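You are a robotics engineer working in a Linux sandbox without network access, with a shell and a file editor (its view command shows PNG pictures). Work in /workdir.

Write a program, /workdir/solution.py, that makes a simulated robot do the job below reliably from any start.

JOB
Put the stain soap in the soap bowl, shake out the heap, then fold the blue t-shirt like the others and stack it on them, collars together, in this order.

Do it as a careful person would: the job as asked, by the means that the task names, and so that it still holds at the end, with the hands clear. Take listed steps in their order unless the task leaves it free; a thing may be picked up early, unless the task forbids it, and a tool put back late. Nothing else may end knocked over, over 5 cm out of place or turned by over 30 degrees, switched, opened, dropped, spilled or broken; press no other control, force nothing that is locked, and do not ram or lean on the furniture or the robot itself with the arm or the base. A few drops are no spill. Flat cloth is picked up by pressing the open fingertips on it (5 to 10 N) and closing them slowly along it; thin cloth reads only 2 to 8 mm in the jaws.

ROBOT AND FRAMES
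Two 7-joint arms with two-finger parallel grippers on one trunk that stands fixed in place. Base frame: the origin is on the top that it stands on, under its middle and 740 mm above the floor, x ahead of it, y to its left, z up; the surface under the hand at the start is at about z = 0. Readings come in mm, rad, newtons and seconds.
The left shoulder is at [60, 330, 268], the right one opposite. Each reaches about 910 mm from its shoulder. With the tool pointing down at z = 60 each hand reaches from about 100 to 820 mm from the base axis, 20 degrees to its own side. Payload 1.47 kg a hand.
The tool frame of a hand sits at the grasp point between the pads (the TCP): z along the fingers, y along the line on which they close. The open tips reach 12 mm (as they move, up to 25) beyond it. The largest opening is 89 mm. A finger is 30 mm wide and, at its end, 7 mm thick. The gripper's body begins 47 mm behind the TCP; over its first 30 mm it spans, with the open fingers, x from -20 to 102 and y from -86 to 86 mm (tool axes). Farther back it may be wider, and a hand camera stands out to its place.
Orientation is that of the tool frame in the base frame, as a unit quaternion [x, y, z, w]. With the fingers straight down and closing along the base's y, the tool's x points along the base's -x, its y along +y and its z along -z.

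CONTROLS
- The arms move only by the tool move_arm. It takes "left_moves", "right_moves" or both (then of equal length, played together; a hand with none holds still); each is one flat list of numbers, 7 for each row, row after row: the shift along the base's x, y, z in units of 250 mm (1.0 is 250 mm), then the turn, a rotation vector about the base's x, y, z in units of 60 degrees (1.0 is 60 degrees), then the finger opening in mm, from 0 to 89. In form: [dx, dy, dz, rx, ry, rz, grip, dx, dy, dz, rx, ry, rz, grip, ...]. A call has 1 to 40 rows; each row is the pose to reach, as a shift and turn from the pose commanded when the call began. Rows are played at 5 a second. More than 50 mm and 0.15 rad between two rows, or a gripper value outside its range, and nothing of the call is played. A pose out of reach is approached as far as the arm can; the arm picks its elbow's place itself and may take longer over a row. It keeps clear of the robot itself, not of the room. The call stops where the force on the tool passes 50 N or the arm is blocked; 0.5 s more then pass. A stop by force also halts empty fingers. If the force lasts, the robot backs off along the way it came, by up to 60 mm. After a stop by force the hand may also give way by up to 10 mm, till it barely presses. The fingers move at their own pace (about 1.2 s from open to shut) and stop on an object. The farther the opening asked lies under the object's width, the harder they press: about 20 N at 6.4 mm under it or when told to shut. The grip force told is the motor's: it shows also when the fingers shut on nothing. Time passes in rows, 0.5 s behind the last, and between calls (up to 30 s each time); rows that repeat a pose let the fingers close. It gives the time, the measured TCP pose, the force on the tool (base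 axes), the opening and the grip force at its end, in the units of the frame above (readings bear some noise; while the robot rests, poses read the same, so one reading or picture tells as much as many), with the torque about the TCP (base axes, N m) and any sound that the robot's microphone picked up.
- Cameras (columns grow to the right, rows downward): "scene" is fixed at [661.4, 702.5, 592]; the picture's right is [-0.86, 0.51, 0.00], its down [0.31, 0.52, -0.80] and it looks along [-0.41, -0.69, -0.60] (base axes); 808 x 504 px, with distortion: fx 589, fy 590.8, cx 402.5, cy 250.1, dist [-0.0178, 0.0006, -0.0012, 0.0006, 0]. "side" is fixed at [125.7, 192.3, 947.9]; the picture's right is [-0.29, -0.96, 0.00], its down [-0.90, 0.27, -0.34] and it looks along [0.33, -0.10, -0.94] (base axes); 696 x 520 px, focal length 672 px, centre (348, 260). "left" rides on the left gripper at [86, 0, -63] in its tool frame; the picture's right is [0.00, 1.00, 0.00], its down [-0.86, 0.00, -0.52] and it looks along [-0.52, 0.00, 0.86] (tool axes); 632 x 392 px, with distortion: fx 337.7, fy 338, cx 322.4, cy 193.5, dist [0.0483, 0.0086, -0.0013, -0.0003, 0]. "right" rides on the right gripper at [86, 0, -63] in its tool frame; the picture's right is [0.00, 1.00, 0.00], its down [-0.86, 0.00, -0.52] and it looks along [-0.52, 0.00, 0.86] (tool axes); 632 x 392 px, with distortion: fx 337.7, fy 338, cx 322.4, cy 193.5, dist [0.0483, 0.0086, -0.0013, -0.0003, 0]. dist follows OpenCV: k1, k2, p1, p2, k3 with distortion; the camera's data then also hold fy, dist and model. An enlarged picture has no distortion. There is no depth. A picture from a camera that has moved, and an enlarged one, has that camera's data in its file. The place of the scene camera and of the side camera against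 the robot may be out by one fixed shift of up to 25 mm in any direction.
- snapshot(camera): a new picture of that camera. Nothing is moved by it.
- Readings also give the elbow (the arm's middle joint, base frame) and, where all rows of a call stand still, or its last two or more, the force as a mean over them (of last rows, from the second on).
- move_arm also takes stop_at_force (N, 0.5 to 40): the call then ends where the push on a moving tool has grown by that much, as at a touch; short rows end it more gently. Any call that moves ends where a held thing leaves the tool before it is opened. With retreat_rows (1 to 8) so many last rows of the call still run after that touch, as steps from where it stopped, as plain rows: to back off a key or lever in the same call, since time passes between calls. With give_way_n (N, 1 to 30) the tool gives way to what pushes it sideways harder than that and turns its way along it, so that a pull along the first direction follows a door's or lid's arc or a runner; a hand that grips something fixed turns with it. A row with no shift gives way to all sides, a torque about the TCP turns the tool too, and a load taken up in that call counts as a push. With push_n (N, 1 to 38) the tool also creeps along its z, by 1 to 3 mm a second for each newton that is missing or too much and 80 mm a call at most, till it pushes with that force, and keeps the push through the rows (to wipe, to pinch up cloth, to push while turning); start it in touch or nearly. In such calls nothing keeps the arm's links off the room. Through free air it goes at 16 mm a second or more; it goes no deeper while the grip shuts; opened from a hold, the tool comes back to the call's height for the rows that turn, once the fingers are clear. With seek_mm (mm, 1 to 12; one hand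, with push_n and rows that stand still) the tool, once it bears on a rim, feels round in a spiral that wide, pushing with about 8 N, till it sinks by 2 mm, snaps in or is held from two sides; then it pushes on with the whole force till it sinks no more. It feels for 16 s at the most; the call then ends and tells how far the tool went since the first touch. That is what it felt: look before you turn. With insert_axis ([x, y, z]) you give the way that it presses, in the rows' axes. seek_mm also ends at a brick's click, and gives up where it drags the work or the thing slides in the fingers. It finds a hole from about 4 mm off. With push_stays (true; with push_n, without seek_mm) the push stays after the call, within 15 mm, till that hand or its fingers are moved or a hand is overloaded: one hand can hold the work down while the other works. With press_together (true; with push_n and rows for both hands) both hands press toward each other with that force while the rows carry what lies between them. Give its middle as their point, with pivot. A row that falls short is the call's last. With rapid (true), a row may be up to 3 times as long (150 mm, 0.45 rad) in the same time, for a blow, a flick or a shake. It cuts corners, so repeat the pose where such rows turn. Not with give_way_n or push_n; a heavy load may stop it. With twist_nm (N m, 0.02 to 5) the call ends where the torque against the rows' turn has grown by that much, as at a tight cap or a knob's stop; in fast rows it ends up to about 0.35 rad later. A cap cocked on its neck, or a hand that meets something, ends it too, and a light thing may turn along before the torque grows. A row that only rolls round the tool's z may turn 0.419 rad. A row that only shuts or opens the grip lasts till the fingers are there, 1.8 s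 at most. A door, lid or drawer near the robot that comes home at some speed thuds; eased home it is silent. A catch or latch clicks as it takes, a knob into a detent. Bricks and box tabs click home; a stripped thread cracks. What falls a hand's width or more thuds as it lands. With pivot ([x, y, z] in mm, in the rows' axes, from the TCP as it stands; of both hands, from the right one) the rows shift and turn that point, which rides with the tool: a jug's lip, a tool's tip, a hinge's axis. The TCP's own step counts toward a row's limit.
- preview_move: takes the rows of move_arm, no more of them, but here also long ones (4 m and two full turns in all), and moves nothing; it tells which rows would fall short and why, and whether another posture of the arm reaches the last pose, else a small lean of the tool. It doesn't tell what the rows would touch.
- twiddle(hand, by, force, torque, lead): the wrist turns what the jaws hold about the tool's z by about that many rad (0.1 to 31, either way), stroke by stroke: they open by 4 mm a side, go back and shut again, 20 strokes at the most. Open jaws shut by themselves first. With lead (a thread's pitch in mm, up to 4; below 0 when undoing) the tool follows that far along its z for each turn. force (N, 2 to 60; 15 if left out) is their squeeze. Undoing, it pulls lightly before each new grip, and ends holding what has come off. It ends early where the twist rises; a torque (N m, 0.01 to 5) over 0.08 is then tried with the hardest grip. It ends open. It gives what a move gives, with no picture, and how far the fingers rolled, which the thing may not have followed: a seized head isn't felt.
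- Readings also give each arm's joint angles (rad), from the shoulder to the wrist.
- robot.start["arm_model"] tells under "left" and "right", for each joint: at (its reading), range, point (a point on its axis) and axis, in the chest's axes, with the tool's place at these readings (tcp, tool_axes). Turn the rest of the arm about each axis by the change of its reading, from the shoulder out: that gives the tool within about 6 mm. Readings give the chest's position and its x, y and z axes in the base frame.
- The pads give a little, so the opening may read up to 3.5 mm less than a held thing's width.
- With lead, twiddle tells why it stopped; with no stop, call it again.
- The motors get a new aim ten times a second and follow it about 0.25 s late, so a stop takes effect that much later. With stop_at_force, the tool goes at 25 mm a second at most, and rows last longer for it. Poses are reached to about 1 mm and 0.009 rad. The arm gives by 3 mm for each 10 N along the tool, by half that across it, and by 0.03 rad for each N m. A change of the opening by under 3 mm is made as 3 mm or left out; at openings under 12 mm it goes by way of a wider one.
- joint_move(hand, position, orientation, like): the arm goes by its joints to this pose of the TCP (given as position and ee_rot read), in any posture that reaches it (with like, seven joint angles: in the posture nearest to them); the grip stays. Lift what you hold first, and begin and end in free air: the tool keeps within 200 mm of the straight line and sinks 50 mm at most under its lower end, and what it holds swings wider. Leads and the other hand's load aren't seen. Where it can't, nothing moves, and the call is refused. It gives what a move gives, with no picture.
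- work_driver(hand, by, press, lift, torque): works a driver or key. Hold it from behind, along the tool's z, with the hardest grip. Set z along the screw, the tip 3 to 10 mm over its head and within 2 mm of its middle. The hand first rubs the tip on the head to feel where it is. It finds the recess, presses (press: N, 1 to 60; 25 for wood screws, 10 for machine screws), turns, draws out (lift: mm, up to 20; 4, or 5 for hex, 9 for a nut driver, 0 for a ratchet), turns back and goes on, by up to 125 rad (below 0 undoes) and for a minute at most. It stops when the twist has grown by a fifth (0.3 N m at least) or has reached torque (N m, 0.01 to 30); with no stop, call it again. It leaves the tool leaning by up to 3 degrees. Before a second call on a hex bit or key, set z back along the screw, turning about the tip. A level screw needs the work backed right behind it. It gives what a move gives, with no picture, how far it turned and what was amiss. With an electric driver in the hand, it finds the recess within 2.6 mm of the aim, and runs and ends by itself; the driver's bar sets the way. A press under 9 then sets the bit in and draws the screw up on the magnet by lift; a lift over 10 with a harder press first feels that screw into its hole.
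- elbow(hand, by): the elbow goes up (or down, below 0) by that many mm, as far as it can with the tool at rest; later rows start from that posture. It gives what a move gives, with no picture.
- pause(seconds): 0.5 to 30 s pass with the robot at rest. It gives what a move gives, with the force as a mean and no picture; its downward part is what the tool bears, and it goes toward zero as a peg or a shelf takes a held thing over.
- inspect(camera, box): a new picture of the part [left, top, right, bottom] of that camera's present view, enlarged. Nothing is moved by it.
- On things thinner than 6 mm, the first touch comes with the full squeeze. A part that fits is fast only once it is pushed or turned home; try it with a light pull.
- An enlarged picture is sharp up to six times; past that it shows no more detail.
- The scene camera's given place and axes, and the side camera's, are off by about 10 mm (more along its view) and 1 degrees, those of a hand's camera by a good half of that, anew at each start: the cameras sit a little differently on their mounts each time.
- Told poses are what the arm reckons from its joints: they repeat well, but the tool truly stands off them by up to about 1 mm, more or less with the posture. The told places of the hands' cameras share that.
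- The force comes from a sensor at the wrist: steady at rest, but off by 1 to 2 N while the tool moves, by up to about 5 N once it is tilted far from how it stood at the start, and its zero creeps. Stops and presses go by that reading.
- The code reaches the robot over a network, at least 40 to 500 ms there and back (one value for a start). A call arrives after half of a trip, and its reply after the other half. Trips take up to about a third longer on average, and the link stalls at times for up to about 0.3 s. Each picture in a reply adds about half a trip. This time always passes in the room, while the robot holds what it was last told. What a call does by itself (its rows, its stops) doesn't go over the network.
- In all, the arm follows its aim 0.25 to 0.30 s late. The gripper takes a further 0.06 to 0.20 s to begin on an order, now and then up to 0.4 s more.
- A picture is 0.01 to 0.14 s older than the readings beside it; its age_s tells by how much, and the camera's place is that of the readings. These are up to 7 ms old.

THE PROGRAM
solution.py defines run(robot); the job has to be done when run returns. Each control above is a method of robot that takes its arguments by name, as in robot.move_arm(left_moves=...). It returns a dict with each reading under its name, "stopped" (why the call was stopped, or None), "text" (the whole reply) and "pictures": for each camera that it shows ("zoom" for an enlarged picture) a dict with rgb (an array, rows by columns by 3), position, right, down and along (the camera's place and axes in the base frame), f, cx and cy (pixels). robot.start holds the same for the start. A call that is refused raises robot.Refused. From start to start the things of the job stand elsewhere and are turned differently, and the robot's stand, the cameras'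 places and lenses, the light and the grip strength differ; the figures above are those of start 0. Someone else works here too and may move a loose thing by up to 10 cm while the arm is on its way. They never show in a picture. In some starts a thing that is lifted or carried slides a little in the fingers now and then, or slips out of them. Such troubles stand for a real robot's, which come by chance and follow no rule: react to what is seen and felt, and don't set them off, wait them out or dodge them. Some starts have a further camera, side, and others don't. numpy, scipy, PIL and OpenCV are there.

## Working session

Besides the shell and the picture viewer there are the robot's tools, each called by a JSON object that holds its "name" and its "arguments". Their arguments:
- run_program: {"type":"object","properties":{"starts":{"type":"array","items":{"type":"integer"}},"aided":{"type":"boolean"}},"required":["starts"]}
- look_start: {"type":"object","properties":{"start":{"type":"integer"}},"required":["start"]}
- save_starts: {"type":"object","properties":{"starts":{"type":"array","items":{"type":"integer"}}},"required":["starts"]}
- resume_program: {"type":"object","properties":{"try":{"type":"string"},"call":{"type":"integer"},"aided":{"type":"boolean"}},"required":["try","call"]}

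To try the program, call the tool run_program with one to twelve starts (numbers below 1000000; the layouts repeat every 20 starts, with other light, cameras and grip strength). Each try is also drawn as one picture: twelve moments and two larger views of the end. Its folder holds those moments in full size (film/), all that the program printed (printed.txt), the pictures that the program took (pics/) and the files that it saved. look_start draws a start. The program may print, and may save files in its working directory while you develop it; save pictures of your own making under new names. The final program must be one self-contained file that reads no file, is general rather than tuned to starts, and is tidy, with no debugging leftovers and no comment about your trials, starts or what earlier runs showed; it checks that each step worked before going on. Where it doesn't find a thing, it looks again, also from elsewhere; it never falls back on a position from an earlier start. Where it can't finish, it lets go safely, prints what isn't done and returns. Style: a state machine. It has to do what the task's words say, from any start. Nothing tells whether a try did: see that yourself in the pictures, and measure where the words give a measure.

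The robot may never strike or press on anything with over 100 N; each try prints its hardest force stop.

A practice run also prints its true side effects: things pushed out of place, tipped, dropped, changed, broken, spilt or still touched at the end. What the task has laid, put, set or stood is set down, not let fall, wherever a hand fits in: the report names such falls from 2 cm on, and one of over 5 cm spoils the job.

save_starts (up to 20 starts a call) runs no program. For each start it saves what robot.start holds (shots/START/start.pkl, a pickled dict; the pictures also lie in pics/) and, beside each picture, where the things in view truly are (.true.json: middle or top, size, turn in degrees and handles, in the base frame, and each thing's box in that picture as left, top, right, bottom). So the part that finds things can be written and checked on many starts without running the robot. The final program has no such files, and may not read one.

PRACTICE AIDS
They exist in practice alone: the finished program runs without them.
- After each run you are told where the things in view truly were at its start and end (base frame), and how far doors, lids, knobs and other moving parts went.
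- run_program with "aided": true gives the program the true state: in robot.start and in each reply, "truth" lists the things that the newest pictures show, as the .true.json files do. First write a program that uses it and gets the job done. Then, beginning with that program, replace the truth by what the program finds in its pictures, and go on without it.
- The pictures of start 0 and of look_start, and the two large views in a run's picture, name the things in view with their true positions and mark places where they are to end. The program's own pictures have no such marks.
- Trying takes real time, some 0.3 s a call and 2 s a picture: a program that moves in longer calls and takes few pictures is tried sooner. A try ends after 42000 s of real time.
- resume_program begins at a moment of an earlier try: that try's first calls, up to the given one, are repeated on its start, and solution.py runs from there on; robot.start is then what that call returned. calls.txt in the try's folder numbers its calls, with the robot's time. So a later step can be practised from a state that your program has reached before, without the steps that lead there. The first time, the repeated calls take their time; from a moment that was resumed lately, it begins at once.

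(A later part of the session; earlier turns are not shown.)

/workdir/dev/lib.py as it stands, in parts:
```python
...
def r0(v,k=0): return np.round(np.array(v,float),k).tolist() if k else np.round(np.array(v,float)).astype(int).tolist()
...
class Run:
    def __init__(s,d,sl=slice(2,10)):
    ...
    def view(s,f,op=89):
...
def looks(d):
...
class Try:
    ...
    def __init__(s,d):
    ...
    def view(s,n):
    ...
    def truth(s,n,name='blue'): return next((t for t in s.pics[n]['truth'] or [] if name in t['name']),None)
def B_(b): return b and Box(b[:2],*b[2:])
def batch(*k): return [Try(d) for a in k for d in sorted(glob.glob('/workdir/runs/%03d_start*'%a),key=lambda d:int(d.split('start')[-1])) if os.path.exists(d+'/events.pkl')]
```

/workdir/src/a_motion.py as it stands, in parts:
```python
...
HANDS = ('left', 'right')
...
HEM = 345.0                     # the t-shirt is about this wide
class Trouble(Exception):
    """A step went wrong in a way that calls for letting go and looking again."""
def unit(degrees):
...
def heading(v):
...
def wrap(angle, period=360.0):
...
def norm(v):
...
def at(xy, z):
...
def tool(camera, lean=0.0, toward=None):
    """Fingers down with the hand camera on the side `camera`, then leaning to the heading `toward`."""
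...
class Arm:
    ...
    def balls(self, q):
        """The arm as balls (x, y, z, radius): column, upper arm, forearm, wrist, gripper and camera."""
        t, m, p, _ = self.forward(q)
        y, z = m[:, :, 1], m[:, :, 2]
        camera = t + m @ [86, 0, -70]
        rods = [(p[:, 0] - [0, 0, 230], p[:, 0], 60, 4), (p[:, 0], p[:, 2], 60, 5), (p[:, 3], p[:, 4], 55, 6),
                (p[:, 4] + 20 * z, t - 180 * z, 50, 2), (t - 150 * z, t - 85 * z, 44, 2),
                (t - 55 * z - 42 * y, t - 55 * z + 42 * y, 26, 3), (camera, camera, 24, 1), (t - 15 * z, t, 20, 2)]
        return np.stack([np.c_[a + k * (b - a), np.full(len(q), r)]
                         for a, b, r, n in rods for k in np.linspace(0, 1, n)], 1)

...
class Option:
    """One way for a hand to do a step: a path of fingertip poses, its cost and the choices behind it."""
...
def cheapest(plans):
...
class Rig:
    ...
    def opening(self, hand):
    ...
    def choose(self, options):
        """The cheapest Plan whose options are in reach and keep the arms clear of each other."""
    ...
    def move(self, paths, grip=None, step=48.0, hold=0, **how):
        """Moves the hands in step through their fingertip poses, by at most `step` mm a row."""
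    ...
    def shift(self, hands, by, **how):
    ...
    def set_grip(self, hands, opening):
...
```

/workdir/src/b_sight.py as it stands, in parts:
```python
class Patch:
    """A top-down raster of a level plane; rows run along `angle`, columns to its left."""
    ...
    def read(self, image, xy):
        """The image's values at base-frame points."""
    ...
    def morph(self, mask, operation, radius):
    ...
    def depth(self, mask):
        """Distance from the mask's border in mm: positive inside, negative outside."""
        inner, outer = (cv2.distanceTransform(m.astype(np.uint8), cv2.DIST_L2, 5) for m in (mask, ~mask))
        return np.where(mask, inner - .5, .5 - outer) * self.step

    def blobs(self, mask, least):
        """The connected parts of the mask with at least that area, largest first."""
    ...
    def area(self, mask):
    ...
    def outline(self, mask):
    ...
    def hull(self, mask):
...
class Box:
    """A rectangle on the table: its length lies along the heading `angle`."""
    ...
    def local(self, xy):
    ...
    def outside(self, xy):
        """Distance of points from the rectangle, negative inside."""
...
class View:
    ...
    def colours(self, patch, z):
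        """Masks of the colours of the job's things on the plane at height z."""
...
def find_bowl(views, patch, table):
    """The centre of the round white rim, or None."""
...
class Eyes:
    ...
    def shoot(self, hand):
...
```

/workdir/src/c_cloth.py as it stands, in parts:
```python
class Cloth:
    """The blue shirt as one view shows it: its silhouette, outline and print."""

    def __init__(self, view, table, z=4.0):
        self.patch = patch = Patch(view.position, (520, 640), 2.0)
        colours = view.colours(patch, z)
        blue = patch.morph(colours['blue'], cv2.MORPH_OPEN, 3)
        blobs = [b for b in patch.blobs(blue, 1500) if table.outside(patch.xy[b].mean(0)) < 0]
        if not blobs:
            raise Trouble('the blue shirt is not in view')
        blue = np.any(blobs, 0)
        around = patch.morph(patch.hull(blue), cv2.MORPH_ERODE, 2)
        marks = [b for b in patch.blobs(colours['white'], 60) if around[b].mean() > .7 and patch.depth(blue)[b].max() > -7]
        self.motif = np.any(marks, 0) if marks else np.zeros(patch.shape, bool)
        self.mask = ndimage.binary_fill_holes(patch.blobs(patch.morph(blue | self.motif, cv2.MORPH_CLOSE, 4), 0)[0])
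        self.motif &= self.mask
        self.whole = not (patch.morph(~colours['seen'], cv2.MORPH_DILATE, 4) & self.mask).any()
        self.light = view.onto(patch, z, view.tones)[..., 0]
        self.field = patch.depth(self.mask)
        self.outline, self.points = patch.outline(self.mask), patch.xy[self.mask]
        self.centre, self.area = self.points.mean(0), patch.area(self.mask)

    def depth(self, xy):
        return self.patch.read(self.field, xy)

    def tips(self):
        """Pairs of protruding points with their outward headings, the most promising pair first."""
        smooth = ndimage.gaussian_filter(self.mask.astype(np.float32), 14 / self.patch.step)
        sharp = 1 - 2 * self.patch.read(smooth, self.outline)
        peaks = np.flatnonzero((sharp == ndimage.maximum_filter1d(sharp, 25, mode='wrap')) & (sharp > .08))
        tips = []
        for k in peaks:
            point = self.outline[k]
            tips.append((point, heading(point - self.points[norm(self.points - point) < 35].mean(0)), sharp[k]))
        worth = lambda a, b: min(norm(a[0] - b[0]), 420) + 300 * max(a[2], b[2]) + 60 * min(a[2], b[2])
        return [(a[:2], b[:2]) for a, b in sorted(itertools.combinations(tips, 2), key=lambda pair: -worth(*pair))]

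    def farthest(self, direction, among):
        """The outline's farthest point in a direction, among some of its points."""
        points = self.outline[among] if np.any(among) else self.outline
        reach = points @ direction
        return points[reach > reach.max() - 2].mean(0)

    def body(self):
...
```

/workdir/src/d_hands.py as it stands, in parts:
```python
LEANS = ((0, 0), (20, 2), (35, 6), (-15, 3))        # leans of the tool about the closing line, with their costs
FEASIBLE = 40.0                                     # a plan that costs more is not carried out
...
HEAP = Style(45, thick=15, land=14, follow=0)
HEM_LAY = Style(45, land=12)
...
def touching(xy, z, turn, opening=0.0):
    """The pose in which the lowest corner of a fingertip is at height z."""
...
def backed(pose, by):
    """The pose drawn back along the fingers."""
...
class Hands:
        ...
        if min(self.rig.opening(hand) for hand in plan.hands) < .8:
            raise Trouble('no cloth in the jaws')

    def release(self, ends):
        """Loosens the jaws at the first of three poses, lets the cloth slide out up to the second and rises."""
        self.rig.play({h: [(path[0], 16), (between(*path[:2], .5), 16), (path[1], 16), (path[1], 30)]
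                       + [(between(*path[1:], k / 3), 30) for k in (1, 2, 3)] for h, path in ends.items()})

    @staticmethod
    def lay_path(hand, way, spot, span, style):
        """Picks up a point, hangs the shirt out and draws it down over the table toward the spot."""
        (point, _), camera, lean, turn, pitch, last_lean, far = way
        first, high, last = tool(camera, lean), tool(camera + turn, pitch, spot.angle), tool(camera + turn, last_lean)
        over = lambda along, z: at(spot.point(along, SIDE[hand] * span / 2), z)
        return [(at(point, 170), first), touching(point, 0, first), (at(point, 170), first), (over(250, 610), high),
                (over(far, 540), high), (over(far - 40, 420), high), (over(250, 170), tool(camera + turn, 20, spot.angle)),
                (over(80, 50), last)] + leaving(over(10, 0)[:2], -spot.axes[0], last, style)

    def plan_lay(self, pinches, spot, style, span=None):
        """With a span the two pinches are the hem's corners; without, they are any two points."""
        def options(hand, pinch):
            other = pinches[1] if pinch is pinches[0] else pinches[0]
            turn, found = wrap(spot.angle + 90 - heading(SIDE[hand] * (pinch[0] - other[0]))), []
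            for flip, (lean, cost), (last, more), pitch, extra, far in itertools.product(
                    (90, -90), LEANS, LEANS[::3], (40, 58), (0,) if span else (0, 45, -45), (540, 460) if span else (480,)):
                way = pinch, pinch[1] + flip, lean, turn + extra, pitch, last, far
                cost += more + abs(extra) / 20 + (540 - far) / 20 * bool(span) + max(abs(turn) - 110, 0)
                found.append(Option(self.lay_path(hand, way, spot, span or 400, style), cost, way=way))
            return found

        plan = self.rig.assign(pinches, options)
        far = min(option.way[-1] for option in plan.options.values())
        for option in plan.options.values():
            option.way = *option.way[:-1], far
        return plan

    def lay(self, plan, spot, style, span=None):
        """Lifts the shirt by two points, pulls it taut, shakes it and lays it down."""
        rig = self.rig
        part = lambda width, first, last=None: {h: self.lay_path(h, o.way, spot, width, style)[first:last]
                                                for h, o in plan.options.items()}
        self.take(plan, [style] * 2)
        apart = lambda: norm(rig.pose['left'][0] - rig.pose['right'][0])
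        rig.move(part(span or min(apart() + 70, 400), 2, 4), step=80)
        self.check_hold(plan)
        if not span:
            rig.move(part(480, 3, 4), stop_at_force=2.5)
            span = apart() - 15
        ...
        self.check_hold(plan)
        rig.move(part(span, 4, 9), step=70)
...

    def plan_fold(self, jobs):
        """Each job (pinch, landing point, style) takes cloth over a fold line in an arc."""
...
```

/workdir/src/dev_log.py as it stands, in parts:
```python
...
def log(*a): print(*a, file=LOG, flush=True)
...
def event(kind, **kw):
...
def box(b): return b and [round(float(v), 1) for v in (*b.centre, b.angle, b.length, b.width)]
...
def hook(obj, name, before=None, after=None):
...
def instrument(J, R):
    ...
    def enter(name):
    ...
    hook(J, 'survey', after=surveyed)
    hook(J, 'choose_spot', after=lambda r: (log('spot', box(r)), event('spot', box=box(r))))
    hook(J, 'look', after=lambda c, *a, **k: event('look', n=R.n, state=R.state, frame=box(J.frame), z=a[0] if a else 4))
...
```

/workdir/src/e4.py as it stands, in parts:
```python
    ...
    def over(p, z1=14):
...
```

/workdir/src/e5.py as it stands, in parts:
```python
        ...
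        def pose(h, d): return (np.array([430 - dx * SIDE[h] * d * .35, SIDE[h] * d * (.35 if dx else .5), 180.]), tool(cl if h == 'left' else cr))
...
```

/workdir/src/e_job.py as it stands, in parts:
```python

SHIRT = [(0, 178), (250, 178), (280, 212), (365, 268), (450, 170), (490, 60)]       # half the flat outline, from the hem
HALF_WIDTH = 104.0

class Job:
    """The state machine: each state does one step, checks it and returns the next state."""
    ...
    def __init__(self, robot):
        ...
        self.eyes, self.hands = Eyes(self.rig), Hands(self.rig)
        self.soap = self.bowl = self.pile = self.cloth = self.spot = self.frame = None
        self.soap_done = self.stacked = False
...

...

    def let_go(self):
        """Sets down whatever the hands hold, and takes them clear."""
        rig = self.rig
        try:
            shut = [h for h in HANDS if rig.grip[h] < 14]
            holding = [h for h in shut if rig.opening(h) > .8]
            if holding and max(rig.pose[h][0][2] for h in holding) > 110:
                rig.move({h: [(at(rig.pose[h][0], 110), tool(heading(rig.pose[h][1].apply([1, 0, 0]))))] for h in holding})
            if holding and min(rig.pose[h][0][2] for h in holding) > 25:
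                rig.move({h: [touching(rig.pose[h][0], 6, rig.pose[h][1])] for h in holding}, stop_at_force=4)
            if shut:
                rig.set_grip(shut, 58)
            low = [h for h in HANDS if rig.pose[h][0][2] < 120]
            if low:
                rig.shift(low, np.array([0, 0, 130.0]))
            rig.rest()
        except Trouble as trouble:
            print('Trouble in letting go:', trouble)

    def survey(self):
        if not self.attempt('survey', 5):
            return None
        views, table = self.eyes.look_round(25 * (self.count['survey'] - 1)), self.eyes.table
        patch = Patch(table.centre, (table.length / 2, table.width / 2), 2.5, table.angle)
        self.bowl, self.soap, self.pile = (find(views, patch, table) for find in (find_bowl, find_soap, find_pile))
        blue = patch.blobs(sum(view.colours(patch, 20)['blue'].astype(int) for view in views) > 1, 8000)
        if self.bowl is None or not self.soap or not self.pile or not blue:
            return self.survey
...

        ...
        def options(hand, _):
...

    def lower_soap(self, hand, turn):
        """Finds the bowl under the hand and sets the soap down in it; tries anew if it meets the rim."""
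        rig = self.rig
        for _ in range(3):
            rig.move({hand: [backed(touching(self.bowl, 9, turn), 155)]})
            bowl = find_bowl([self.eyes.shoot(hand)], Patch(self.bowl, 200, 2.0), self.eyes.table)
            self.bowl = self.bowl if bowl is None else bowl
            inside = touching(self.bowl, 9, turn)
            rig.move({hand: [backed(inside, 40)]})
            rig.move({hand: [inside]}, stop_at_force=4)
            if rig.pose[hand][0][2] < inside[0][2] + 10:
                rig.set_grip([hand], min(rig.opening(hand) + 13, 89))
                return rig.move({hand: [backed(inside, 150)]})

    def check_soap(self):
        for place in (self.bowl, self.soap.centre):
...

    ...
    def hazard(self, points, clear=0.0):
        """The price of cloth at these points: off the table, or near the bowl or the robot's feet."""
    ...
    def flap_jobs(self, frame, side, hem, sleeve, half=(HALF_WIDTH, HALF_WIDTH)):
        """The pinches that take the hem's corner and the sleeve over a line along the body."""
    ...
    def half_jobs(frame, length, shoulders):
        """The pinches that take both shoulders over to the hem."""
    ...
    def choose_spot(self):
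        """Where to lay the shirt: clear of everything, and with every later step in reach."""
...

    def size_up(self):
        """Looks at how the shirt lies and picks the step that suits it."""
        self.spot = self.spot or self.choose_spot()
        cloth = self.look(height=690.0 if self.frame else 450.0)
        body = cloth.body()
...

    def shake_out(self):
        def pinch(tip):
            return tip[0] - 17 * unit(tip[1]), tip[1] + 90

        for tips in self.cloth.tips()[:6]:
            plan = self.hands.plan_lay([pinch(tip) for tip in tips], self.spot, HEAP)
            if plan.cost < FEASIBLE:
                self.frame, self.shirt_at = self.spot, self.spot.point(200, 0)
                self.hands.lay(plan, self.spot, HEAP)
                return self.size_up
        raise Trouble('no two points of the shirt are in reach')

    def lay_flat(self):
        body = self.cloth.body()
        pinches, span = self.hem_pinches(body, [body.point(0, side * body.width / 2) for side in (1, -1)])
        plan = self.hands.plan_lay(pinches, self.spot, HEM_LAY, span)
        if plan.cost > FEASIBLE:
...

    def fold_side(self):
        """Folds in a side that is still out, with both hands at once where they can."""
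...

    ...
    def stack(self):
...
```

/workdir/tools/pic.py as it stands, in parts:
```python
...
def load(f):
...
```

View /workdir/view/m.jpg

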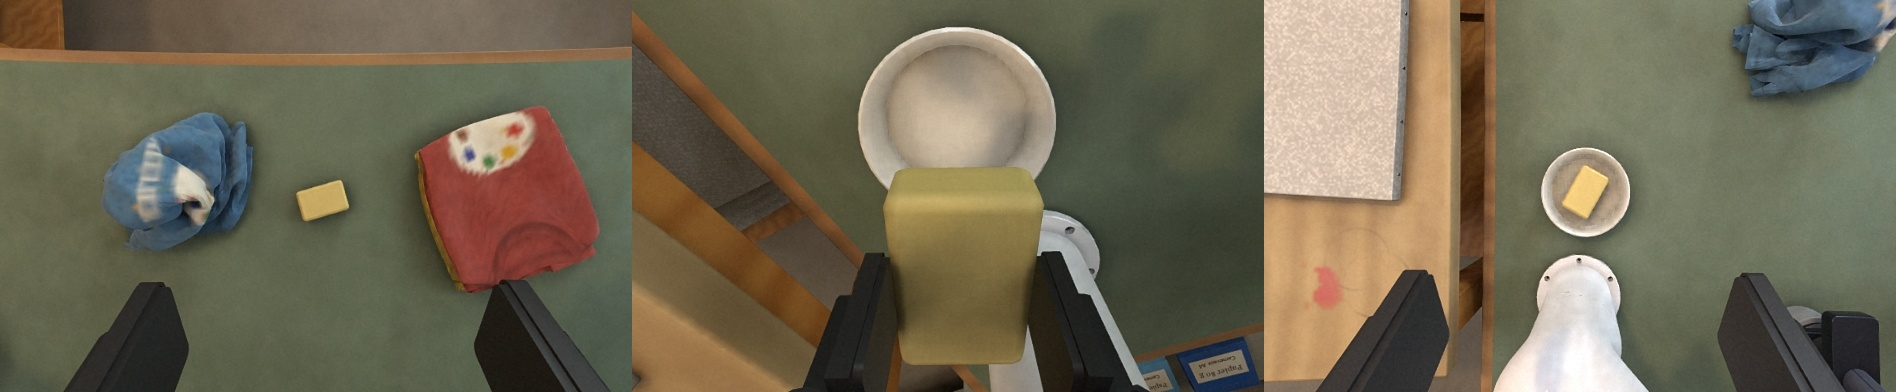

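```bash
cd /workdir && cat > dev/t2.py <<'EOF'
exec(open('/workdir/dev/lib.py').read()); C=[]
for T in batch(9,10):
    n=T.looks[-1]['n']; b=T.truth(n); F=Box(b['centre'][:2],heading(np.array(b['neck'][:2])-b['centre'][:2]),0,0)
    v=T.view(n); c=Cloth(v,T.table); p=Patch(c.centre,190,1.); m=v.colours(p,4)['blue']|(c.depth(p.xy)>6)
    m=ndimage.binary_fill_holes(p.blobs(ndimage.gaussian_filter(m.astype(float),1.5)>.5,0)[0])
    C.append(((c.patch,c.mask),(p,m),F))
N=dict(S1=(67,-91),c1=(-129,8),c3=(119,-6),c2=(24,-99))
for fine in (0,1):
 for r in (18,20,22,24,26):
  for th in (1,2,3):
    M=[]
    for *a,F in C:
        p,m=a[fine]; d=-p.depth(p.morph(m,cv2.MORPH_OPEN,r)); res=m&(d>th); A={k:1 for k in list(N)+['x']}
        for b in p.blobs(res,10):
            k=np.unravel_index(np.where(b,d,-1).argmax(),b.shape); l=F.local(p.xy[k]); nm=next((a for a,q in N.items() if norm(l-q)<18),'x'); A[nm]=max(A[nm],p.area(b))
        M.append([min(A['S1'],A['c1'])/A[k] for k in('c3','c2','x')])
    print(fine,r,th,np.round(np.sort(M,0)[[0,1,2,10]].T,2).tolist())
EOF
python dev/t2.py
```

```text
0 18 1 [[1.0, 1.0, 1.11, 3.0], [0.77, 0.78, 0.88, 1.4], [1.8, 1.8, 2.33, 40.0]]
0 18 2 [[1.0, 1.0, 1.0, 20.0], [0.78, 0.8, 0.8, 1.33], [1.67, 2.33, 3.33, 32.0]]
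0 18 3 [[1.0, 1.0, 1.0, 12.0], [0.08, 0.08, 0.08, 1.0], [1.0, 1.0, 1.0, 12.0]]
0 20 1 [[0.9, 0.9, 1.0, 1.67], [0.79, 0.91, 0.91, 1.55], [2.2, 2.5, 2.57, 5.67]]
0 20 2 [[1.0, 1.0, 1.17, 2.5], [0.6, 0.71, 0.82, 1.67], [1.89, 4.0, 20.0, 44.0]]
0 20 3 [[0.6, 0.89, 1.0, 1.75], [0.05, 0.5, 0.67, 2.0], [1.0, 2.2, 12.0, 28.0]]
0 22 1 [[1.07, 1.1, 1.25, 2.07], [1.09, 1.16, 1.36, 1.67], [2.38, 2.4, 2.7, 8.0]]
0 22 2 [[1.12, 1.25, 1.46, 2.57], [1.16, 1.19, 1.36, 1.82], [2.38, 3.0, 3.2, 60.0]]
0 22 3 [[1.0, 1.0, 1.18, 2.6], [1.0, 1.18, 1.22, 1.67], [1.83, 2.17, 2.33, 5.0]]
0 24 1 [[0.64, 1.26, 1.44, 1.94], [0.89, 1.12, 1.21, 1.5], [2.67, 3.11, 5.17, 104.0]]
0 24 2 [[0.71, 1.47, 1.7, 2.43], [1.0, 1.19, 1.3, 1.69], [4.0, 5.0, 6.0, 88.0]]
0 24 3 [[0.64, 1.0, 1.33, 2.8], [1.0, 1.09, 1.12, 1.56], [1.29, 2.0, 2.22, 4.5]]
0 26 1 [[1.32, 1.36, 1.52, 2.22], [0.88, 0.98, 1.09, 1.44], [4.71, 4.83, 5.57, 8.25]]
0 26 2 [[1.19, 1.53, 1.58, 2.77], [0.92, 0.96, 1.05, 1.56], [2.27, 5.0, 7.25, 124.0]]
0 26 3 [[1.21, 1.29, 1.5, 2.67], [0.82, 0.97, 1.0, 1.4], [1.55, 2.0, 2.75, 7.33]]
1 18 1 [[1.13, 1.27, 1.27, 1.97], [1.52, 1.54, 1.58, 1.81], [2.59, 2.77, 3.17, 4.2]]
1 18 2 [[1.09, 1.19, 1.28, 1.91], [1.52, 1.61, 1.63, 2.04], [2.47, 3.54, 3.79, 45.0]]
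1 18 3 [[0.87, 1.08, 1.28, 1.75], [1.46, 1.55, 1.62, 2.55], [20.0, 26.0, 26.0, 38.0]]
1 20 1 [[0.89, 1.13, 1.33, 1.62], [1.36, 1.43, 1.5, 1.81], [2.35, 2.91, 3.04, 3.89]]
1 20 2 [[0.85, 1.3, 1.4, 1.81], [1.39, 1.5, 1.58, 2.09], [3.0, 3.5, 3.92, 5.58]]
1 20 3 [[0.85, 1.32, 1.57, 1.88], [1.52, 1.53, 1.56, 2.39], [3.05, 4.88, 5.8, 45.0]]
1 22 1 [[1.31, 1.37, 1.42, 2.07], [1.46, 1.49, 1.61, 1.94], [3.0, 3.0, 3.13, 7.06]]
1 22 2 [[1.38, 1.54, 1.59, 2.29], [1.61, 1.7, 1.73, 1.96], [2.85, 3.0, 3.35, 4.71]]
1 22 3 [[1.46, 1.65, 1.65, 2.42], [1.77, 1.86, 1.91, 2.16], [2.07, 3.14, 3.17, 5.21]]
1 24 1 [[1.5, 1.71, 1.77, 1.99], [1.4, 1.5, 1.71, 2.08], [4.83, 5.13, 5.14, 8.05]]
1 24 2 [[1.61, 1.86, 1.87, 2.25], [1.48, 1.63, 1.87, 2.33], [7.05, 7.12, 7.29, 14.0]]
1 24 3 [[1.76, 1.83, 1.96, 2.64], [1.58, 1.76, 1.87, 2.47], [3.5, 3.59, 3.6, 103.0]]
1 26 1 [[1.66, 1.71, 1.73, 2.08], [1.29, 1.31, 1.52, 1.87], [4.08, 5.36, 5.74, 8.14]]
1 26 2 [[1.78, 1.86, 1.88, 2.32], [1.35, 1.39, 1.73, 2.05], [5.48, 7.0, 8.16, 12.67]]
1 26 3 [[1.95, 2.02, 2.09, 2.7], [1.38, 1.51, 1.86, 2.26], [8.21, 11.27, 11.64, 128.0]]
```

```bash
cd /workdir && cp src/c_cloth.py dev/c_cloth_old.py && python - <<'EOF'
s=open('src/c_cloth.py').read()
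a=s.index('    def __init__(self, view, table, z=4.0):'); b=s.index('    def farthest(')
s=s[:a]+'''    def __init__(self, view, table, z=4.0):
        wide = Patch(view.position, (520, 640), 4.0)
        blobs = wide.blobs(wide.morph(view.colours(wide, z)['blue'], cv2.MORPH_OPEN, 4), 1500)
        points = [wide.xy[b] for b in blobs if table.outside(wide.xy[b].mean(0)) < 0]
        if not points:
            raise Trouble('the blue shirt is not in view')
        low, high = np.concatenate(points).min(0), np.concatenate(points).max(0)
        self.patch = patch = Patch((low + high) / 2, (high - low) / 2 + 50, 1.0)
        colours = view.colours(patch, z)
        blue = np.any(patch.blobs(cv2.GaussianBlur(colours['blue'].astype(np.float32), (0, 0), 1.5) > .5, 800), 0)
        around, near = patch.morph(patch.hull(blue), cv2.MORPH_ERODE, 2), patch.depth(blue)
        self.motif = np.zeros(patch.shape, bool)
        for mark in patch.blobs(colours['white'], 60):
            self.motif |= mark & (around[mark].mean() > .7 and near[mark].max() > -7)
        joined = patch.morph(blue | self.motif, cv2.MORPH_CLOSE, 4) & patch.morph(self.motif, cv2.MORPH_DILATE, 8)
        self.mask = ndimage.binary_fill_holes(patch.blobs(blue | joined, 0)[0])
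        self.motif &= self.mask
        self.whole = not (patch.morph(~colours['seen'], cv2.MORPH_DILATE, 4) & self.mask).any()
        self.field = patch.depth(self.mask)
        self.outline, self.points = patch.outline(self.mask), patch.xy[self.mask]
        self.centre, self.area = self.points.mean(0), patch.area(self.mask)

    def depth(self, xy):
        return self.patch.read(self.field, xy)

    def outward(self, point):
        return heading(point - self.points[norm(self.points - point) < 30].mean(0))

    def tips(self):
        """Pairs of points that stick out of the shirt's bulk, as cuffs and corners do; the likeliest pair first."""
        patch, tips = self.patch, []
        beyond = -patch.depth(self.field > 24) - 24
        for tip in patch.blobs(self.mask & (beyond > 3), 8)[:7]:
            points = patch.xy[tip & (beyond > beyond[tip].max() - 2)]
            tips.append((points.mean(0), patch.area(tip)))
        worth = lambda a, b: min(norm(a[0] - b[0]), 450) ** 1.2 * np.sqrt(min(a[1], 150) * min(b[1], 150))
        return [(a[0], b[0]) for a, b in sorted(itertools.combinations(tips, 2), key=lambda pair: -worth(*pair))]

    def beside(self, tip, other):
        """The tip, then points of the outline near it, by falling distance from the other tip."""
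        found = [tip]
        for point in self.outline[np.argsort(-norm(self.outline - other))]:
            if norm(point - tip) < 150 and norm(point - other) > 160 and norm(np.array(found) - point).min() > 35:
                found.append(point)
        return found

'''+s[b:]
open('src/c_cloth.py','w').write(s)
s=open('src/b_sight.py').read()
s=s.replace("cv2.DIST_L2, 5)","cv2.DIST_L2, 0)")
open('src/b_sight.py','w').write(s)
EOF
cat > dev/t2.py <<'EOF'
exec(open('/workdir/dev/lib.py').read()); C=[]
for T in batch(9,10):
    n=T.looks[-1]['n']; b=T.truth(n); F=Box(b['centre'][:2],heading(np.array(b['neck'][:2])-b['centre'][:2]),0,0)
    t=time.time(); c=Cloth(T.view(n),T.table); P=c.tips(); t=time.time()-t; p=c.patch; be=-p.depth(c.field>24)-24
    a,b=sorted(P[0],key=lambda x:-F.local(x)[0])
    print(T.name,'%.2f'%t,r0(F.local(a)),r0(F.local(b)),r0([wrap(c.outward(x)-F.angle) for x in(a,b)]),[r0(p.area(x)) for x in p.blobs(c.mask&(be>3),8)],r0(F.local(np.array(c.beside(b,a))))[1:])
EOF
python dev/t2.py; cat dev/t_st2.py
```

```text
40 0.07 [65, -89] [-127, 11] [-77, -174] [107, 87, 46, 43, 30] [[-108, 41], [-78, 66], [-38, 88], [-113, -24]]
41 0.06 [67, -91] [-127, 8] [-74, -174] [131, 113, 43, 34] [[-107, 40], [-77, 64], [-46, 82], [-13, 94], [-113, -25], [-90, -52]]
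42 0.06 [66, -91] [-128, 6] [-75, -172] [200, 119, 57, 57] [[-109, 38], [-80, 62], [-45, 83], [-11, 94], [-113, -27], [-91, -53]]
43 0.06 [66, -93] [-129, 4] [-75, -171] [117, 104, 49, 31, 29] [[-108, 39], [-79, 64], [-45, 82], [-12, 94], [-114, -28], [-89, -54]]
44 0.06 [66, -91] [-128, 10] [-76, -171] [186, 94, 57] [[-109, 42], [-80, 66], [-49, 82], [-16, 97], [-113, -23], [-90, -50]]
45 0.05 [67, -91] [-128, 7] [-75, -171] [137, 109, 49, 35] [[-109, 39], [-82, 61], [-39, 87], [-113, -25], [-90, -51]]
46 0.05 [64, -91] [-128, 9] [-76, -172] [139, 88, 61, 40] [[-110, 41], [-80, 64], [-39, 88], [-114, -24]]
47 0.05 [67, -92] [-127, 7] [-76, -172] [158, 124, 41, 36] [[-108, 38], [-81, 61], [-39, 86], [-113, -26], [-90, -52]]
48 0.06 [65, -94] [-129, 5] [-75, -172] [100, 99, 57, 41, 37, 9] [[-110, 35], [-82, 60], [-43, 82], [-9, 92], [-114, -28], [-91, -55]]
49 0.05 [66, -92] [-128, 6] [-74, -172] [142, 116, 49, 43] [[-109, 37], [-82, 60], [-40, 85], [-113, -27], [-90, -53]]
50 0.05 [67, -91] [-128, 7] [-75, -171] [144, 122, 41, 39] [[-110, 37], [-83, 61], [-39, 87], [-114, -26], [-90, -53]]
51 0.06 [68, -92] [-128, 8] [-74, -172] [139, 106, 53, 51, 9] [[-109, 39], [-76, 67], [-37, 88], [-113, -25], [-90, -52]]
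52 0.06 [66, -91] [-127, 8] [-76, -172] [197, 123, 58, 43] [[-108, 40], [-81, 64], [-39, 88], [-113, -24], [-90, -51]]
53 0.06 [64, -92] [-129, 7] [-78, -172] [219, 124, 58, 39] [[-109, 40], [-80, 64], [-48, 81], [-15, 94], [-114, -26]]
54 0.05 [66, -89] [-128, 10] [-75, -173] [178, 113, 48, 31] [[-109, 42], [-81, 64], [-39, 89], [-113, -22], [-91, -49]]
55 0.06 [65, -90] [-130, 10] [-77, -173] [141, 126, 54, 37] [[-109, 41], [-82, 64], [-50, 82], [-18, 96], [-115, -23], [-92, -49]]
56 0.06 [66, -91] [-127, 7] [-76, -172] [172, 75, 43, 43, 8] [[-108, 39], [-80, 62], [-47, 81], [-14, 94], [-112, -25]]
57 0.06 [66, -91] [-128, 7] [-74, -171] [157, 109, 55, 32, 9] [[-110, 39], [-76, 68], [-44, 85], [-10, 96], [-114, -26], [-91, -52]]
58 0.06 [66, -92] [-127, 8] [-75, -172] [156, 115, 57, 31] [[-106, 41], [-78, 65], [-45, 82], [-11, 95], [-113, -24], [-90, -51]]
279 0.07 [65, -91] [-130, 7] [-75, -172] [130, 91, 46, 43] [[-111, 38], [-81, 64], [-48, 83], [-14, 96], [-115, -26], [-92, -52]]
exec(open('/workdir/dev/lib.py').read()); I=[]; Hp=[]
for d in sorted(glob.glob('runs/008_start*')):
    R=Run(d); L=looks(d); flat=False
    for f in L:
        v=R.view(f); c=Cloth(v,R.table); name='%s:%s'%(d.split('start')[1],os.path.basename(f)[:3])
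        if flat: break
        t=time.time(); b=c.body(); t=time.time()-t
        if c.area<50000:
            q,im=pic(v,c,150,1.3); P=c.tips()
            for k,pr in enumerate(P[:2]):
                for p,a in pr: cv2.line(im,px(q,p),px(q,p+18*unit(a)),(255,0,0) if k==0 else (255,255,255),2 if k==0 else 1)
            Hp.append(label(im,name)); continue
        q,im=pic(v,c,(290,310),2.7,outline=False)
        if b:
            cv2.polylines(im,[px(q,[b.point(200,b.width/2),b.point(0,b.width/2),b.point(0,-b.width/2),b.point(200,-b.width/2)])],False,(255,255,0),1)
            pts=[c.corner(b,0,s*b.width/2) for s in(1,-1)]; s=''
            if not b.face_up:
                flat=True; pts+=[c.neck(b),c.sleeve(b,1),c.sleeve(b,-1)]; e=c.edges(b,[40,120,200]); s=str(r0(e[1]))+str(r0(e[-1]))
            for p in pts: cv2.circle(im,px(q,p),3,(255,0,0),-1)
            print(name,'misfit %.1f w %.0f'%(b.misfit,b.width),b.face_up,r0(b.local(np.array(pts))),s,'%.2fs'%t)
        else:
            for p,a in c.tips()[0]: cv2.line(im,px(q,p),px(q,p+30*unit(a)),(255,0,0),2)
        I.append(label(im,name))
sheet(Hp[:16]+I,8,'view/m.jpg')
```

```bash
cd /workdir && python - <<'EOF'
s=open('src/c_cloth.py').read()
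s=s.replace('''    def outward(self, point):
        return heading(point - self.points[norm(self.points - point) < 30].mean(0))
''','''    def pinch(self, tip):
        """The point and closing heading that take a tip of the outline with the least cloth under the open fingers."""
        point = tip - 10 * unit(heading(tip - self.points[norm(self.points - tip) < 30].mean(0)))
        fingers = np.array([(side * 26, across) for side in (1, -1) for across in (-12, 0, 12)])
        under = lambda angle: (np.maximum(self.depth(point + fingers @ [unit(angle), unit(angle + 90)]) + 5, 0) ** 2).sum()
        return point, min(range(0, 180, 5), key=under)
''')
open('src/c_cloth.py','w').write(s)
s=open('src/a_motion.py').read()
s=s.replace("(p[:, 0] - [0, 0, 230], p[:, 0], 60, 4)","(p[:, 0] - [0, 0, 230], p[:, 0], 95, 4)")
open('src/a_motion.py','w').write(s)
s=open('src/e_job.py').read()
a=s.index('    def shake_out(self):'); b=s.index('    def lay_flat(self):')
s=s[:a]+'''    def shake_out(self):
        """Lifts the shirt by two of its ends, or by the nearest points to them that are in reach."""
        cloth, pairs, plans = self.cloth, [], []
        for a, b in cloth.tips()[:3]:
            near = [(tip, point) for tip, other in ((a, b), (b, a)) for point in cloth.beside(other, tip)[:4]]
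            pairs += [(a, b)] + sorted(near, key=lambda pair: min(norm(pair[1] - a), norm(pair[1] - b)))
        for rank, pair in enumerate(pairs):
            if cheapest(plans).cost > 12 + 5 * rank:
                plans.append(self.hands.plan_lay([cloth.pinch(tip) for tip in pair], self.spot, HEAP))
        if cheapest(plans).cost > 2 * FEASIBLE:
            raise Trouble('no two points of the shirt are in reach')
        self.frame, self.shirt_at = self.spot, self.spot.point(200, 0)
        self.hands.lay(cheapest(plans), self.spot, HEAP)
        return self.size_up

'''+s[b:]
a=s.index('    def let_go(self):'); b=s.index('    def survey(self):')
s=s[:a]+'''    def let_go(self):
        """Sets down whatever the hands hold, and takes them clear."""
        rig = self.rig
        holding = [h for h in HANDS if rig.grip[h] < 14 and rig.opening(h) > rig.grip[h] + .8]

        def lower():
            if holding and max(rig.pose[h][0][2] for h in holding) > 110:
                rig.move({h: [(at(rig.pose[h][0], 110), tool(heading(rig.pose[h][1].apply([1, 0, 0]))))] for h in holding})
            if holding and min(rig.pose[h][0][2] for h in holding) > 25:
                rig.move({h: [touching(rig.pose[h][0], 6, rig.pose[h][1])] for h in holding}, stop_at_force=4)

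        def open_up():
            for hand in holding:
                rig.set_grip([hand], min(rig.opening(hand) + 16, 89))

        def rise():
            low = [h for h in HANDS if rig.pose[h][0][2] < 110]
            if low:
                rig.shift(low, np.array([0, 0, 120.0]))

        for step in (lower, open_up, rise, rig.rest):
            try:
                step()
            except Trouble as trouble:
                print('Trouble in letting go:', trouble)

'''+s[b:]
a=s.index('    def lower_soap(self'); b=s.index('    def check_soap(self):')
s=s[:a]+'''    def lower_soap(self, hand, turn):
        """Finds the bowl under the hand and sets the soap down in it; after an early touch it looks once more."""
        rig = self.rig
        for last_try in (False, True):
            rig.move({hand: [backed(touching(self.bowl, 9, turn), 155)]})
            bowl = find_bowl([self.eyes.shoot(hand)], Patch(self.bowl, 200, 2.0), self.eyes.table)
            self.bowl = self.bowl if bowl is None else bowl
            inside = touching(self.bowl, 9, turn)
            rig.move({hand: [backed(inside, 40)]})
            rig.move({hand: [inside]}, stop_at_force=4)
            if last_try or rig.pose[hand][0][2] < inside[0][2] + 20:
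                rig.set_grip([hand], min(rig.opening(hand) + 13, 89))
                return rig.move({hand: [backed(inside, 130)]})

'''+s[b:]
open('src/e_job.py','w').write(s)
s=open('src/c_cloth.py').read()
s=s.replace('''"""The tip, then points of the outline near it, by falling distance from the other tip."""''','''"""Points of the outline near a tip, by falling distance from the other tip."""''').replace("                found.append(point)\n        return found\n","                found.append(point)\n        return found[1:]\n")
open('src/c_cloth.py','w').write(s)
EOF
cat > dev/t2.py <<'EOF'
exec(open('/workdir/dev/lib.py').read())
class R0:
    class Refused(Exception): pass
    def __init__(s,i): s.start=pickle.load(open(f'/workdir/shots/{i}/start.pkl','rb'))
for T in batch(9,10):
    n=T.looks[-1]['n']; b=T.truth(n); F=Box(b['centre'][:2],heading(np.array(b['neck'][:2])-b['centre'][:2]),0,0)
    J=Job(R0(int(T.name)%20)); J.cloth=Cloth(T.view(n),T.table); J.spot=B_([e for e in T.E if e['kind']=='spot'][0]['box']); C=[]
    pl=J.hands.plan_lay
    def spy(*a): p=pl(*a); C.append(r0(p.cost)); return p
    J.hands.plan_lay=spy
    J.hands.lay=lambda p,*a: print(T.name,C,{h:(r0(F.local(o.way[0][0])),r0(wrap(o.way[0][1]-F.angle,180)),r0(o.way[2:])) for h,o in p.options.items()})
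    try: J.shake_out()
    except Trouble as e: print(T.name,C,e)
EOF
python dev/t2.py
```

```text
40 [29, 21] {'left': ([62, -80], 25, [0, 5, 40, -15, 480]), 'right': ([-101, 34], 60, [0, -40, 58, 0, 480])}
41 [528, 570, 463, 33, 152] {'left': ([64, -81], 27, [0, -52, 58, 0, 480]), 'right': ([-72, 56], 32, [35, -52, 58, -15, 480])}
42 [717, 727, 714, 719, 696, 712, 688, 688, 656, 696, 688, 697, 714, 697, 698, 688, 695, 712, 756, 787, 712, 723, 714, 696, 690, 688] no two points of the shirt are in reach
43 [10] {'right': ([-119, 6], 89, [0, -5, 58, 0, 480]), 'left': ([64, -83], 29, [0, 40, 40, -15, 480])}
44 [25, 18] {'left': ([63, -81], 26, [0, 31, 40, -15, 480]), 'right': ([-102, 34], 61, [0, -14, 40, 0, 480])}
45 [13] {'left': ([65, -82], 29, [0, -25, 40, 0, 480]), 'right': ([-118, 9], 89, [0, 20, 40, -15, 480])}
46 [14] {'left': ([61, -81], 27, [0, -86, 40, -15, 480]), 'right': ([-118, 10], -88, [-15, -86, 40, -15, 480])}
47 [21, 25] {'left': ([64, -83], 30, [20, 22, 40, -15, 480]), 'right': ([-118, 8], -90, [20, -68, 40, -15, 480])}
48 [18, 19] {'right': ([-119, 6], 88, [0, -70, 40, -15, 480]), 'left': ([62, -84], 28, [0, -25, 40, 0, 480])}
49 [13] {'left': ([63, -82], 28, [0, -26, 40, 0, 480]), 'right': ([-118, 7], 88, [0, 19, 40, -15, 480])}
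50 [16] {'left': ([64, -81], 31, [0, 22, 40, -15, 480]), 'right': ([-118, 8], -89, [0, 22, 40, -15, 480])}
51 [10] {'left': ([65, -82], 32, [0, -61, 40, -15, 480]), 'right': ([-118, 9], 87, [0, -61, 40, -15, 480])}
52 [546, 528, 562, 508, 676, 475, 666, 676, 669, 475, 676, 482, 493, 508, 669, 497, 487, 516, 612, 612, 516, 666, 508, 475, 661, 676] no two points of the shirt are in reach
53 [8] {'left': ([62, -82], 29, [0, -40, 40, -15, 480]), 'right': ([-119, 8], 89, [0, 5, 40, -15, 480])}
54 [60, 229, 29, 30] {'left': ([63, -80], 27, [20, -14, 40, -15, 480]), 'right': ([-102, 35], 62, [20, -59, 40, -15, 480])}
55 [10] {'left': ([62, -80], 25, [0, -68, 58, 0, 480]), 'right': ([-120, 11], -90, [0, -68, 40, -15, 480])}
56 [675, 741, 811, 44, 563, 29] {'left': ([64, -81], 25, [0, -44, 58, 0, 480]), 'right': ([-42, 72], 25, [20, -44, 58, -15, 480])}
57 [12] {'left': ([63, -81], 31, [0, 37, 40, -15, 480]), 'right': ([-119, 9], -89, [0, 37, 40, -15, 480])}
58 [37, 38, 196, 51, 192, 36] {'left': ([64, -82], 27, [35, -1, 58, -15, 480]), 'right': ([-40, 73], 27, [0, -1, 40, 0, 480])}
279 [12] {'left': ([63, -81], 27, [0, 13, 40, -15, 480]), 'right': ([-120, 8], -88, [0, 13, 40, -15, 480])}
```

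```bash
cd /workdir && python - <<'EOF'
s=open('src/d_hands.py').read()
a=s.index('    def plan_lay(self'); b=s.index('    def lay(self')
s=s[:a]+'''    def plan_lay(self, pinches, spot, style, span=None):
        """The pinches are the left hand's and the right one's: with a span the hem's corners, else any two points."""
        turn, options = wrap(spot.angle + 90 - heading(pinches[0][0] - pinches[1][0])), {}
        if abs(turn) > 140:
            return cheapest([])
        for hand, pinch in zip(HANDS, pinches):
            options[hand] = []
            for flip, (lean, cost), (last, more), pitch, extra, far in itertools.product(
                    (90, -90), LEANS, LEANS[::3], (40, 58), (0,) if span else (0, 45, -45), (540, 460) if span else (480,)):
                way = pinch, pinch[1] + flip, lean, turn + extra, pitch, last, far
                cost += more + abs(extra) / 20 + (540 - far) / 20 * bool(span) + max(abs(turn) - 100, 0) / 2
                options[hand].append(Option(self.lay_path(hand, way, spot, span or 420, style), cost, way=way))
        plan = self.rig.choose(options)
        far = min(option.way[-1] for option in plan.options.values())
        for option in plan.options.values():
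            option.way = *option.way[:-1], far
        return plan

'''+s[b:]
open('src/d_hands.py','w').write(s)

s=open('src/e_job.py').read()
s=s.replace('''SHIRT = [(0, 178), (250, 178), (280, 212), (365, 268), (450, 170), (490, 60)]       # half the flat outline, from the hem
''','''# Half outlines, from the hands' end on, of the room needed: by the flat shirt, by the shirt held by any two points,
# and by the shirt laid down only to change hands.
FLAT = [(-30, 160), (0, 178), (250, 178), (280, 212), (365, 268), (450, 170), (490, 60)]
SHAKEN = [(0, 235), (100, 215), (370, 185)]
TURNED = [(-30, 160), (0, 178), (300, 200), (420, 120)]
''')
s=s.replace("self.cloth = self.spot = self.frame = None","self.cloth = self.spot = self.rough_spot = self.frame = None")
a=s.index('    @staticmethod\n    def hem_pinches'); b=s.index('    def size_up(self):')
s=s[:a]+'''    def plan_hem_lay(self, body, turn_over, spot):
        """Takes the hem's corners, with the hands swapped if the shirt is to be turned over."""
        pinches = [HEM_LAY.pinch(body.point(0, side * body.width / 2), -body.axes[0], side * body.axes[1]) for side in (1, -1)]
        span = min(norm(pinches[0][0] - pinches[1][0]), 314)
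        plan = self.hands.plan_lay(pinches[::-1] if turn_over else pinches, spot, HEM_LAY, span)
        plan.span = span
        return plan

    def plan_shake(self, pinches, spot):
        return cheapest(self.hands.plan_lay(order, spot, HEAP) for order in (pinches, pinches[::-1]))

    def plan_tow(self, packet):
        return self.hands.plan_tow(packet, self.pile, lambda points: self.hazard(points[:30], 60))

    def best_place(self, half, angles, rehearse):
        """Where to lay the shirt: clear of everything, at an angle of low price, and with the steps from there in reach."""
        half = np.array(half, float)
        corners = np.r_[half, half[::-1] * [1, -1], half[:1]]
        outline = np.concatenate([np.linspace(a, b, 5) for a, b in zip(corners, corners[1:])])
        places = np.stack(np.meshgrid(np.arange(150, 520, 10.0), np.arange(-340, 340, 10.0)), -1).reshape(-1, 2)
        found = []
        for angle, price in angles.items():
            points = places[:, None] + outline @ [unit(angle), unit(angle + 90)]
            cost = (self.hazard(points) + np.maximum(25 - self.pile.outside(points), 0).max(1) ** 2 / 40
                    + price + (norm(points.mean(1) - [420, 0]) / 90) ** 2)
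            for _ in range(3):
                best = cost.argmin()
                found.append((cost[best], Box(places[best], angle, 0, 0)))
                cost[norm(places - places[best]) < 45] = np.inf
        place, least = None, np.inf
        for cost, candidate in sorted(found, key=lambda f: f[0])[:24]:
            if cost + 10 < least:
                cost += rehearse(candidate, least - cost)
                place, least = (candidate, cost) if cost < least or not place else (place, least)
        return place

    def rehearse_folding(self, spot, budget):
        """What it would cost to lay, fold and stack the shirt with its hem at the spot, as far as the budget goes."""
        hands, cost = self.hands, 0.0
        plans = [lambda: hands.plan_fold(self.half_jobs(spot, 480, [spot.point(455, side * HALF_WIDTH) for side in (1, -1)]))]
        plans += [lambda side=side: hands.plan_fold(self.flap_jobs(spot, side, spot.point(0, side * 176), spot.point(365, side * 255)))
                  for side in (1, -1)]
        plans += [lambda: self.plan_hem_lay(Box(spot.point(330, 0), spot.angle + 180, 0, HEM), True, spot),
                  lambda: self.plan_tow(Box(spot.point(120, 0), spot.angle, 240, 2 * HALF_WIDTH))]
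        for plan in plans:
            cost += plan().cost if cost < budget else 0
        return cost

    def rehearse_shaking(self, place, _):
        pinches = [(place.point(200, side * 100), place.angle) for side in (1, -1)]
        return (self.hands.plan_lay(pinches, place, HEAP).cost
                + self.plan_hem_lay(Box(place.point(350, 0), place.angle + 180, 0, HEM), True, self.spot).cost)

    def choose_spots(self):
        angles = range(-40, 101, 10)
        self.spot = self.best_place(FLAT, {a: (wrap(a - self.pile.angle) / 21) ** 2 for a in angles}, self.rehearse_folding)
        self.rough_spot = self.best_place(SHAKEN, {a: (a / 20) ** 2 for a in angles}, self.rehearse_shaking)
        return self.size_up

'''+s[b:]
s=s.replace('''        self.spot = self.spot or self.choose_spot()
''','''        if not self.spot:
            return self.choose_spots
''')
s=s.replace("self.hands.plan_lay([cloth.pinch(tip) for tip in pair], self.spot, HEAP))","self.plan_shake([cloth.pinch(tip) for tip in pair], self.rough_spot))")
s=s.replace('''        self.frame, self.shirt_at = self.spot, self.spot.point(200, 0)
        self.hands.lay(cheapest(plans), self.spot, HEAP)''','''        self.frame, self.shirt_at = self.rough_spot, self.rough_spot.point(200, 0)
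        self.hands.lay(cheapest(plans), self.rough_spot, HEAP)''')
a=s.index('    def lay_flat(self):'); b=s.index('    def fold_side(self):')
s=s[:a]+'''    def lay_flat(self):
        """Lays the shirt face down by its hem; first sideways, where the hands would have to cross for that."""
        body, spot = self.cloth.body(), self.spot
        plan = self.plan_hem_lay(body, body.face_up, spot)
        if plan.cost > 1.5 * FEASIBLE:
            def rehearse(place, _):
                laid = Box(place.centre, place.angle, 0, HEM)
                return self.plan_hem_lay(body, not body.face_up, place).cost + self.plan_hem_lay(laid, True, self.spot).cost

            spot = self.best_place(TURNED, {side * a: 0 for a in range(60, 121, 15) for side in (1, -1)}, rehearse)
            plan = self.plan_hem_lay(body, not body.face_up, spot)
        if plan.cost > 1.5 * FEASIBLE:
            return self.shake_out
        self.frame, self.shirt_at = spot, spot.point(240, 0)
        self.hands.lay(plan, spot, HEM_LAY, plan.span)
        return self.size_up

'''+s[b:]
open('src/e_job.py','w').write(s)
s=open('src/dev_log.py').read()
s=s.replace("hook(J, 'choose_spot', after=lambda r: (log('spot', box(r)), event('spot', box=box(r))))","hook(J, 'choose_spots', after=lambda r: (log('spot', box(J.spot), box(J.rough_spot)), event('spot', box=box(J.spot), rough=box(J.rough_spot))))")
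open('src/dev_log.py','w').write(s)
EOF
cat >> dev/lib.py <<'EOF'
class R0:
    class Refused(Exception): pass
    def __init__(s,i): s.start=pickle.load(open(f'/workdir/shots/{i}/start.pkl','rb'))
def job_of(T):
    J=Job(R0(int(T.name)%20)); J.bowl,J.pile,J.eyes.table=T.bowl,T.pile,T.table; return J
EOF
cat > dev/t_plan.py <<'EOF'
exec(open('/workdir/dev/lib.py').read())
for T in sorted(batch(9,10),key=lambda T:int(T.name)%20):
    if str(int(T.name)%20) not in sys.argv[1:]: continue
    n=T.looks[-1]['n']; b=T.truth(n); F=Box(b['centre'][:2],heading(np.array(b['neck'][:2])-b['centre'][:2]),0,0)
    J=job_of(T); J.cloth=Cloth(T.view(n),T.table); t=time.time(); J.choose_spots(); t=time.time()-t; C=[]
    def spy(name,o=J.hands):
        f=getattr(o,name)
        def g(*a): p=f(*a); C.append('%s%d'%(name[5],min(p.cost,999))); return p
        setattr(o,name,g)
    for k in('plan_lay','plan_fold','plan_tow'): spy(k)
    J.rehearse_folding(J.spot,1e9); C.append('|'); J.rehearse_shaking(J.rough_spot,0)
    print(int(T.name)%20,'%.0fs'%t,r0([*J.spot.centre,J.spot.angle]),r0([*J.rough_spot.centre,J.rough_spot.angle]),'pile',r0(J.pile.angle),' '.join(C),end=' | '); C.clear()
    J.hands.lay=lambda p,*a: print(r0(p.cost),{h[0]:r0(F.local(o.way[0][0])) for h,o in p.options.items()},flush=True)
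    try: J.shake_out()
    except Trouble as e: print(C,e)
EOF
export OMP_NUM_THREADS=1 OPENBLAS_NUM_THREADS=1; (python dev/t_plan.py 0 2 4 6 8 10 12 14 16 18 > /tmp/a.txt 2>&1 & python dev/t_plan.py 1 3 5 7 9 11 13 15 17 19 > /tmp/b.txt 2>&1; wait); cat /tmp/a.txt /tmp/b.txt | sort -n
```

```text
0 12s [200, 40, 10] [270, 210, -30] pile -11 f5 f6 f1 l7 t13 | l2 l7 | 5 {'l': [62, -80], 'r': [-117, 12]}
1 23s [210, -40, -20] [300, -110, 0] pile -3 f5 f3 f12 l10 t9 | l6 l10 | 16 {'l': [64, -81], 'r': [-72, 56]}
2 33s [220, -70, 20] [270, 80, -10] pile 87 f7 f0 f7 l14 t17 | l7 l14 | 6 {'l': [-118, 7], 'r': [63, -81]}
3 28s [210, -200, 30] [270, -170, 30] pile 6 f11 f5 f51 l21 t4 | l4 l21 | 2 {'l': [64, -83], 'r': [-119, 6]}
4 15s [190, 30, 10] [280, 70, -10] pile -18 f3 f5 f0 l8 t13 | l6 l8 | 9 {'l': [63, -81], 'r': [-118, 11]}
5 28s [200, -70, 0] [270, -190, 30] pile 23 f7 f0 f3 l23 t3 | l3 l23 | 1 {'l': [65, -82], 'r': [-118, 9]}
6 19s [180, -10, 0] [290, 30, -10] pile -11 f3 f0 f0 l12 t8 | l5 l12 | 9 {'l': [61, -81], 'r': [-118, 10]}
7 17s [150, -20, 0] [260, -60, 0] pile 20 f3 f3 f5 l11 t3 | l8 l11 | 6 {'l': [64, -83], 'r': [-118, 8]}
8 15s [190, -30, -10] [270, -100, 10] pile -13 f3 f0 f5 l8 t7 | l7 l8 | 6 {'l': [62, -84], 'r': [-119, 6]}
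9 18s [200, -70, 0] [310, -60, 0] pile -18 f7 f0 f3 l23 t16 | l7 l23 | 7 {'l': [63, -82], 'r': [-118, 7]}
10 17s [200, 0, 10] [280, 30, -10] pile 7 f3 f0 f0 l11 t2 | l5 l11 | 5 {'l': [64, -81], 'r': [-118, 8]}
11 21s [160, -10, 0] [270, -70, 10] pile 11 f3 f1 f3 l8 t4 | l6 l8 | 6 {'l': [65, -82], 'r': [-118, 9]}
12 27s [250, -70, 40] [310, 0, 0] pile 98 f16 f1 f3 l14 t23 | l7 l13 | 11 {'l': [-118, 10], 'r': [64, -81]}
13 17s [190, -60, 10] [290, 50, 0] pile -6 f3 f0 f0 l18 t4 | l7 l18 | 7 {'l': [62, -82], 'r': [-119, 8]}
14 14s [150, -40, 0] [260, -90, 0] pile -11 f8 f2 f13 l19 t6 | l7 l19 | 5 {'l': [63, -80], 'r': [-118, 11]}
15 22s [250, -170, 50] [310, 0, 0] pile 14 f7 f4 f12 l17 t2 | l7 l16 | 8 {'l': [62, -80], 'r': [-120, 11]}
16 15s [210, -40, -20] [270, 230, -20] pile -20 f5 f3 f12 l10 t7 | l3 l9 | 18 {'l': [64, -81], 'r': [-74, 54]}
17 19s [170, 30, 0] [270, 170, -30] pile -15 f3 f3 f0 l13 t13 | l4 l13 | 2 {'l': [63, -81], 'r': [-119, 9]}
18 10s [150, 20, 20] [260, 140, 0] pile 28 f5 f20 f0 l14 t2 | l7 l13 | 10 {'l': [64, -82], 'r': [-118, 10]}
19 19s [190, 40, 0] [270, 30, -10] pile -14 f3 f0 f0 l13 t5 | l7 l13 | 8 {'l': [63, -81], 'r': [-120, 8]}
```

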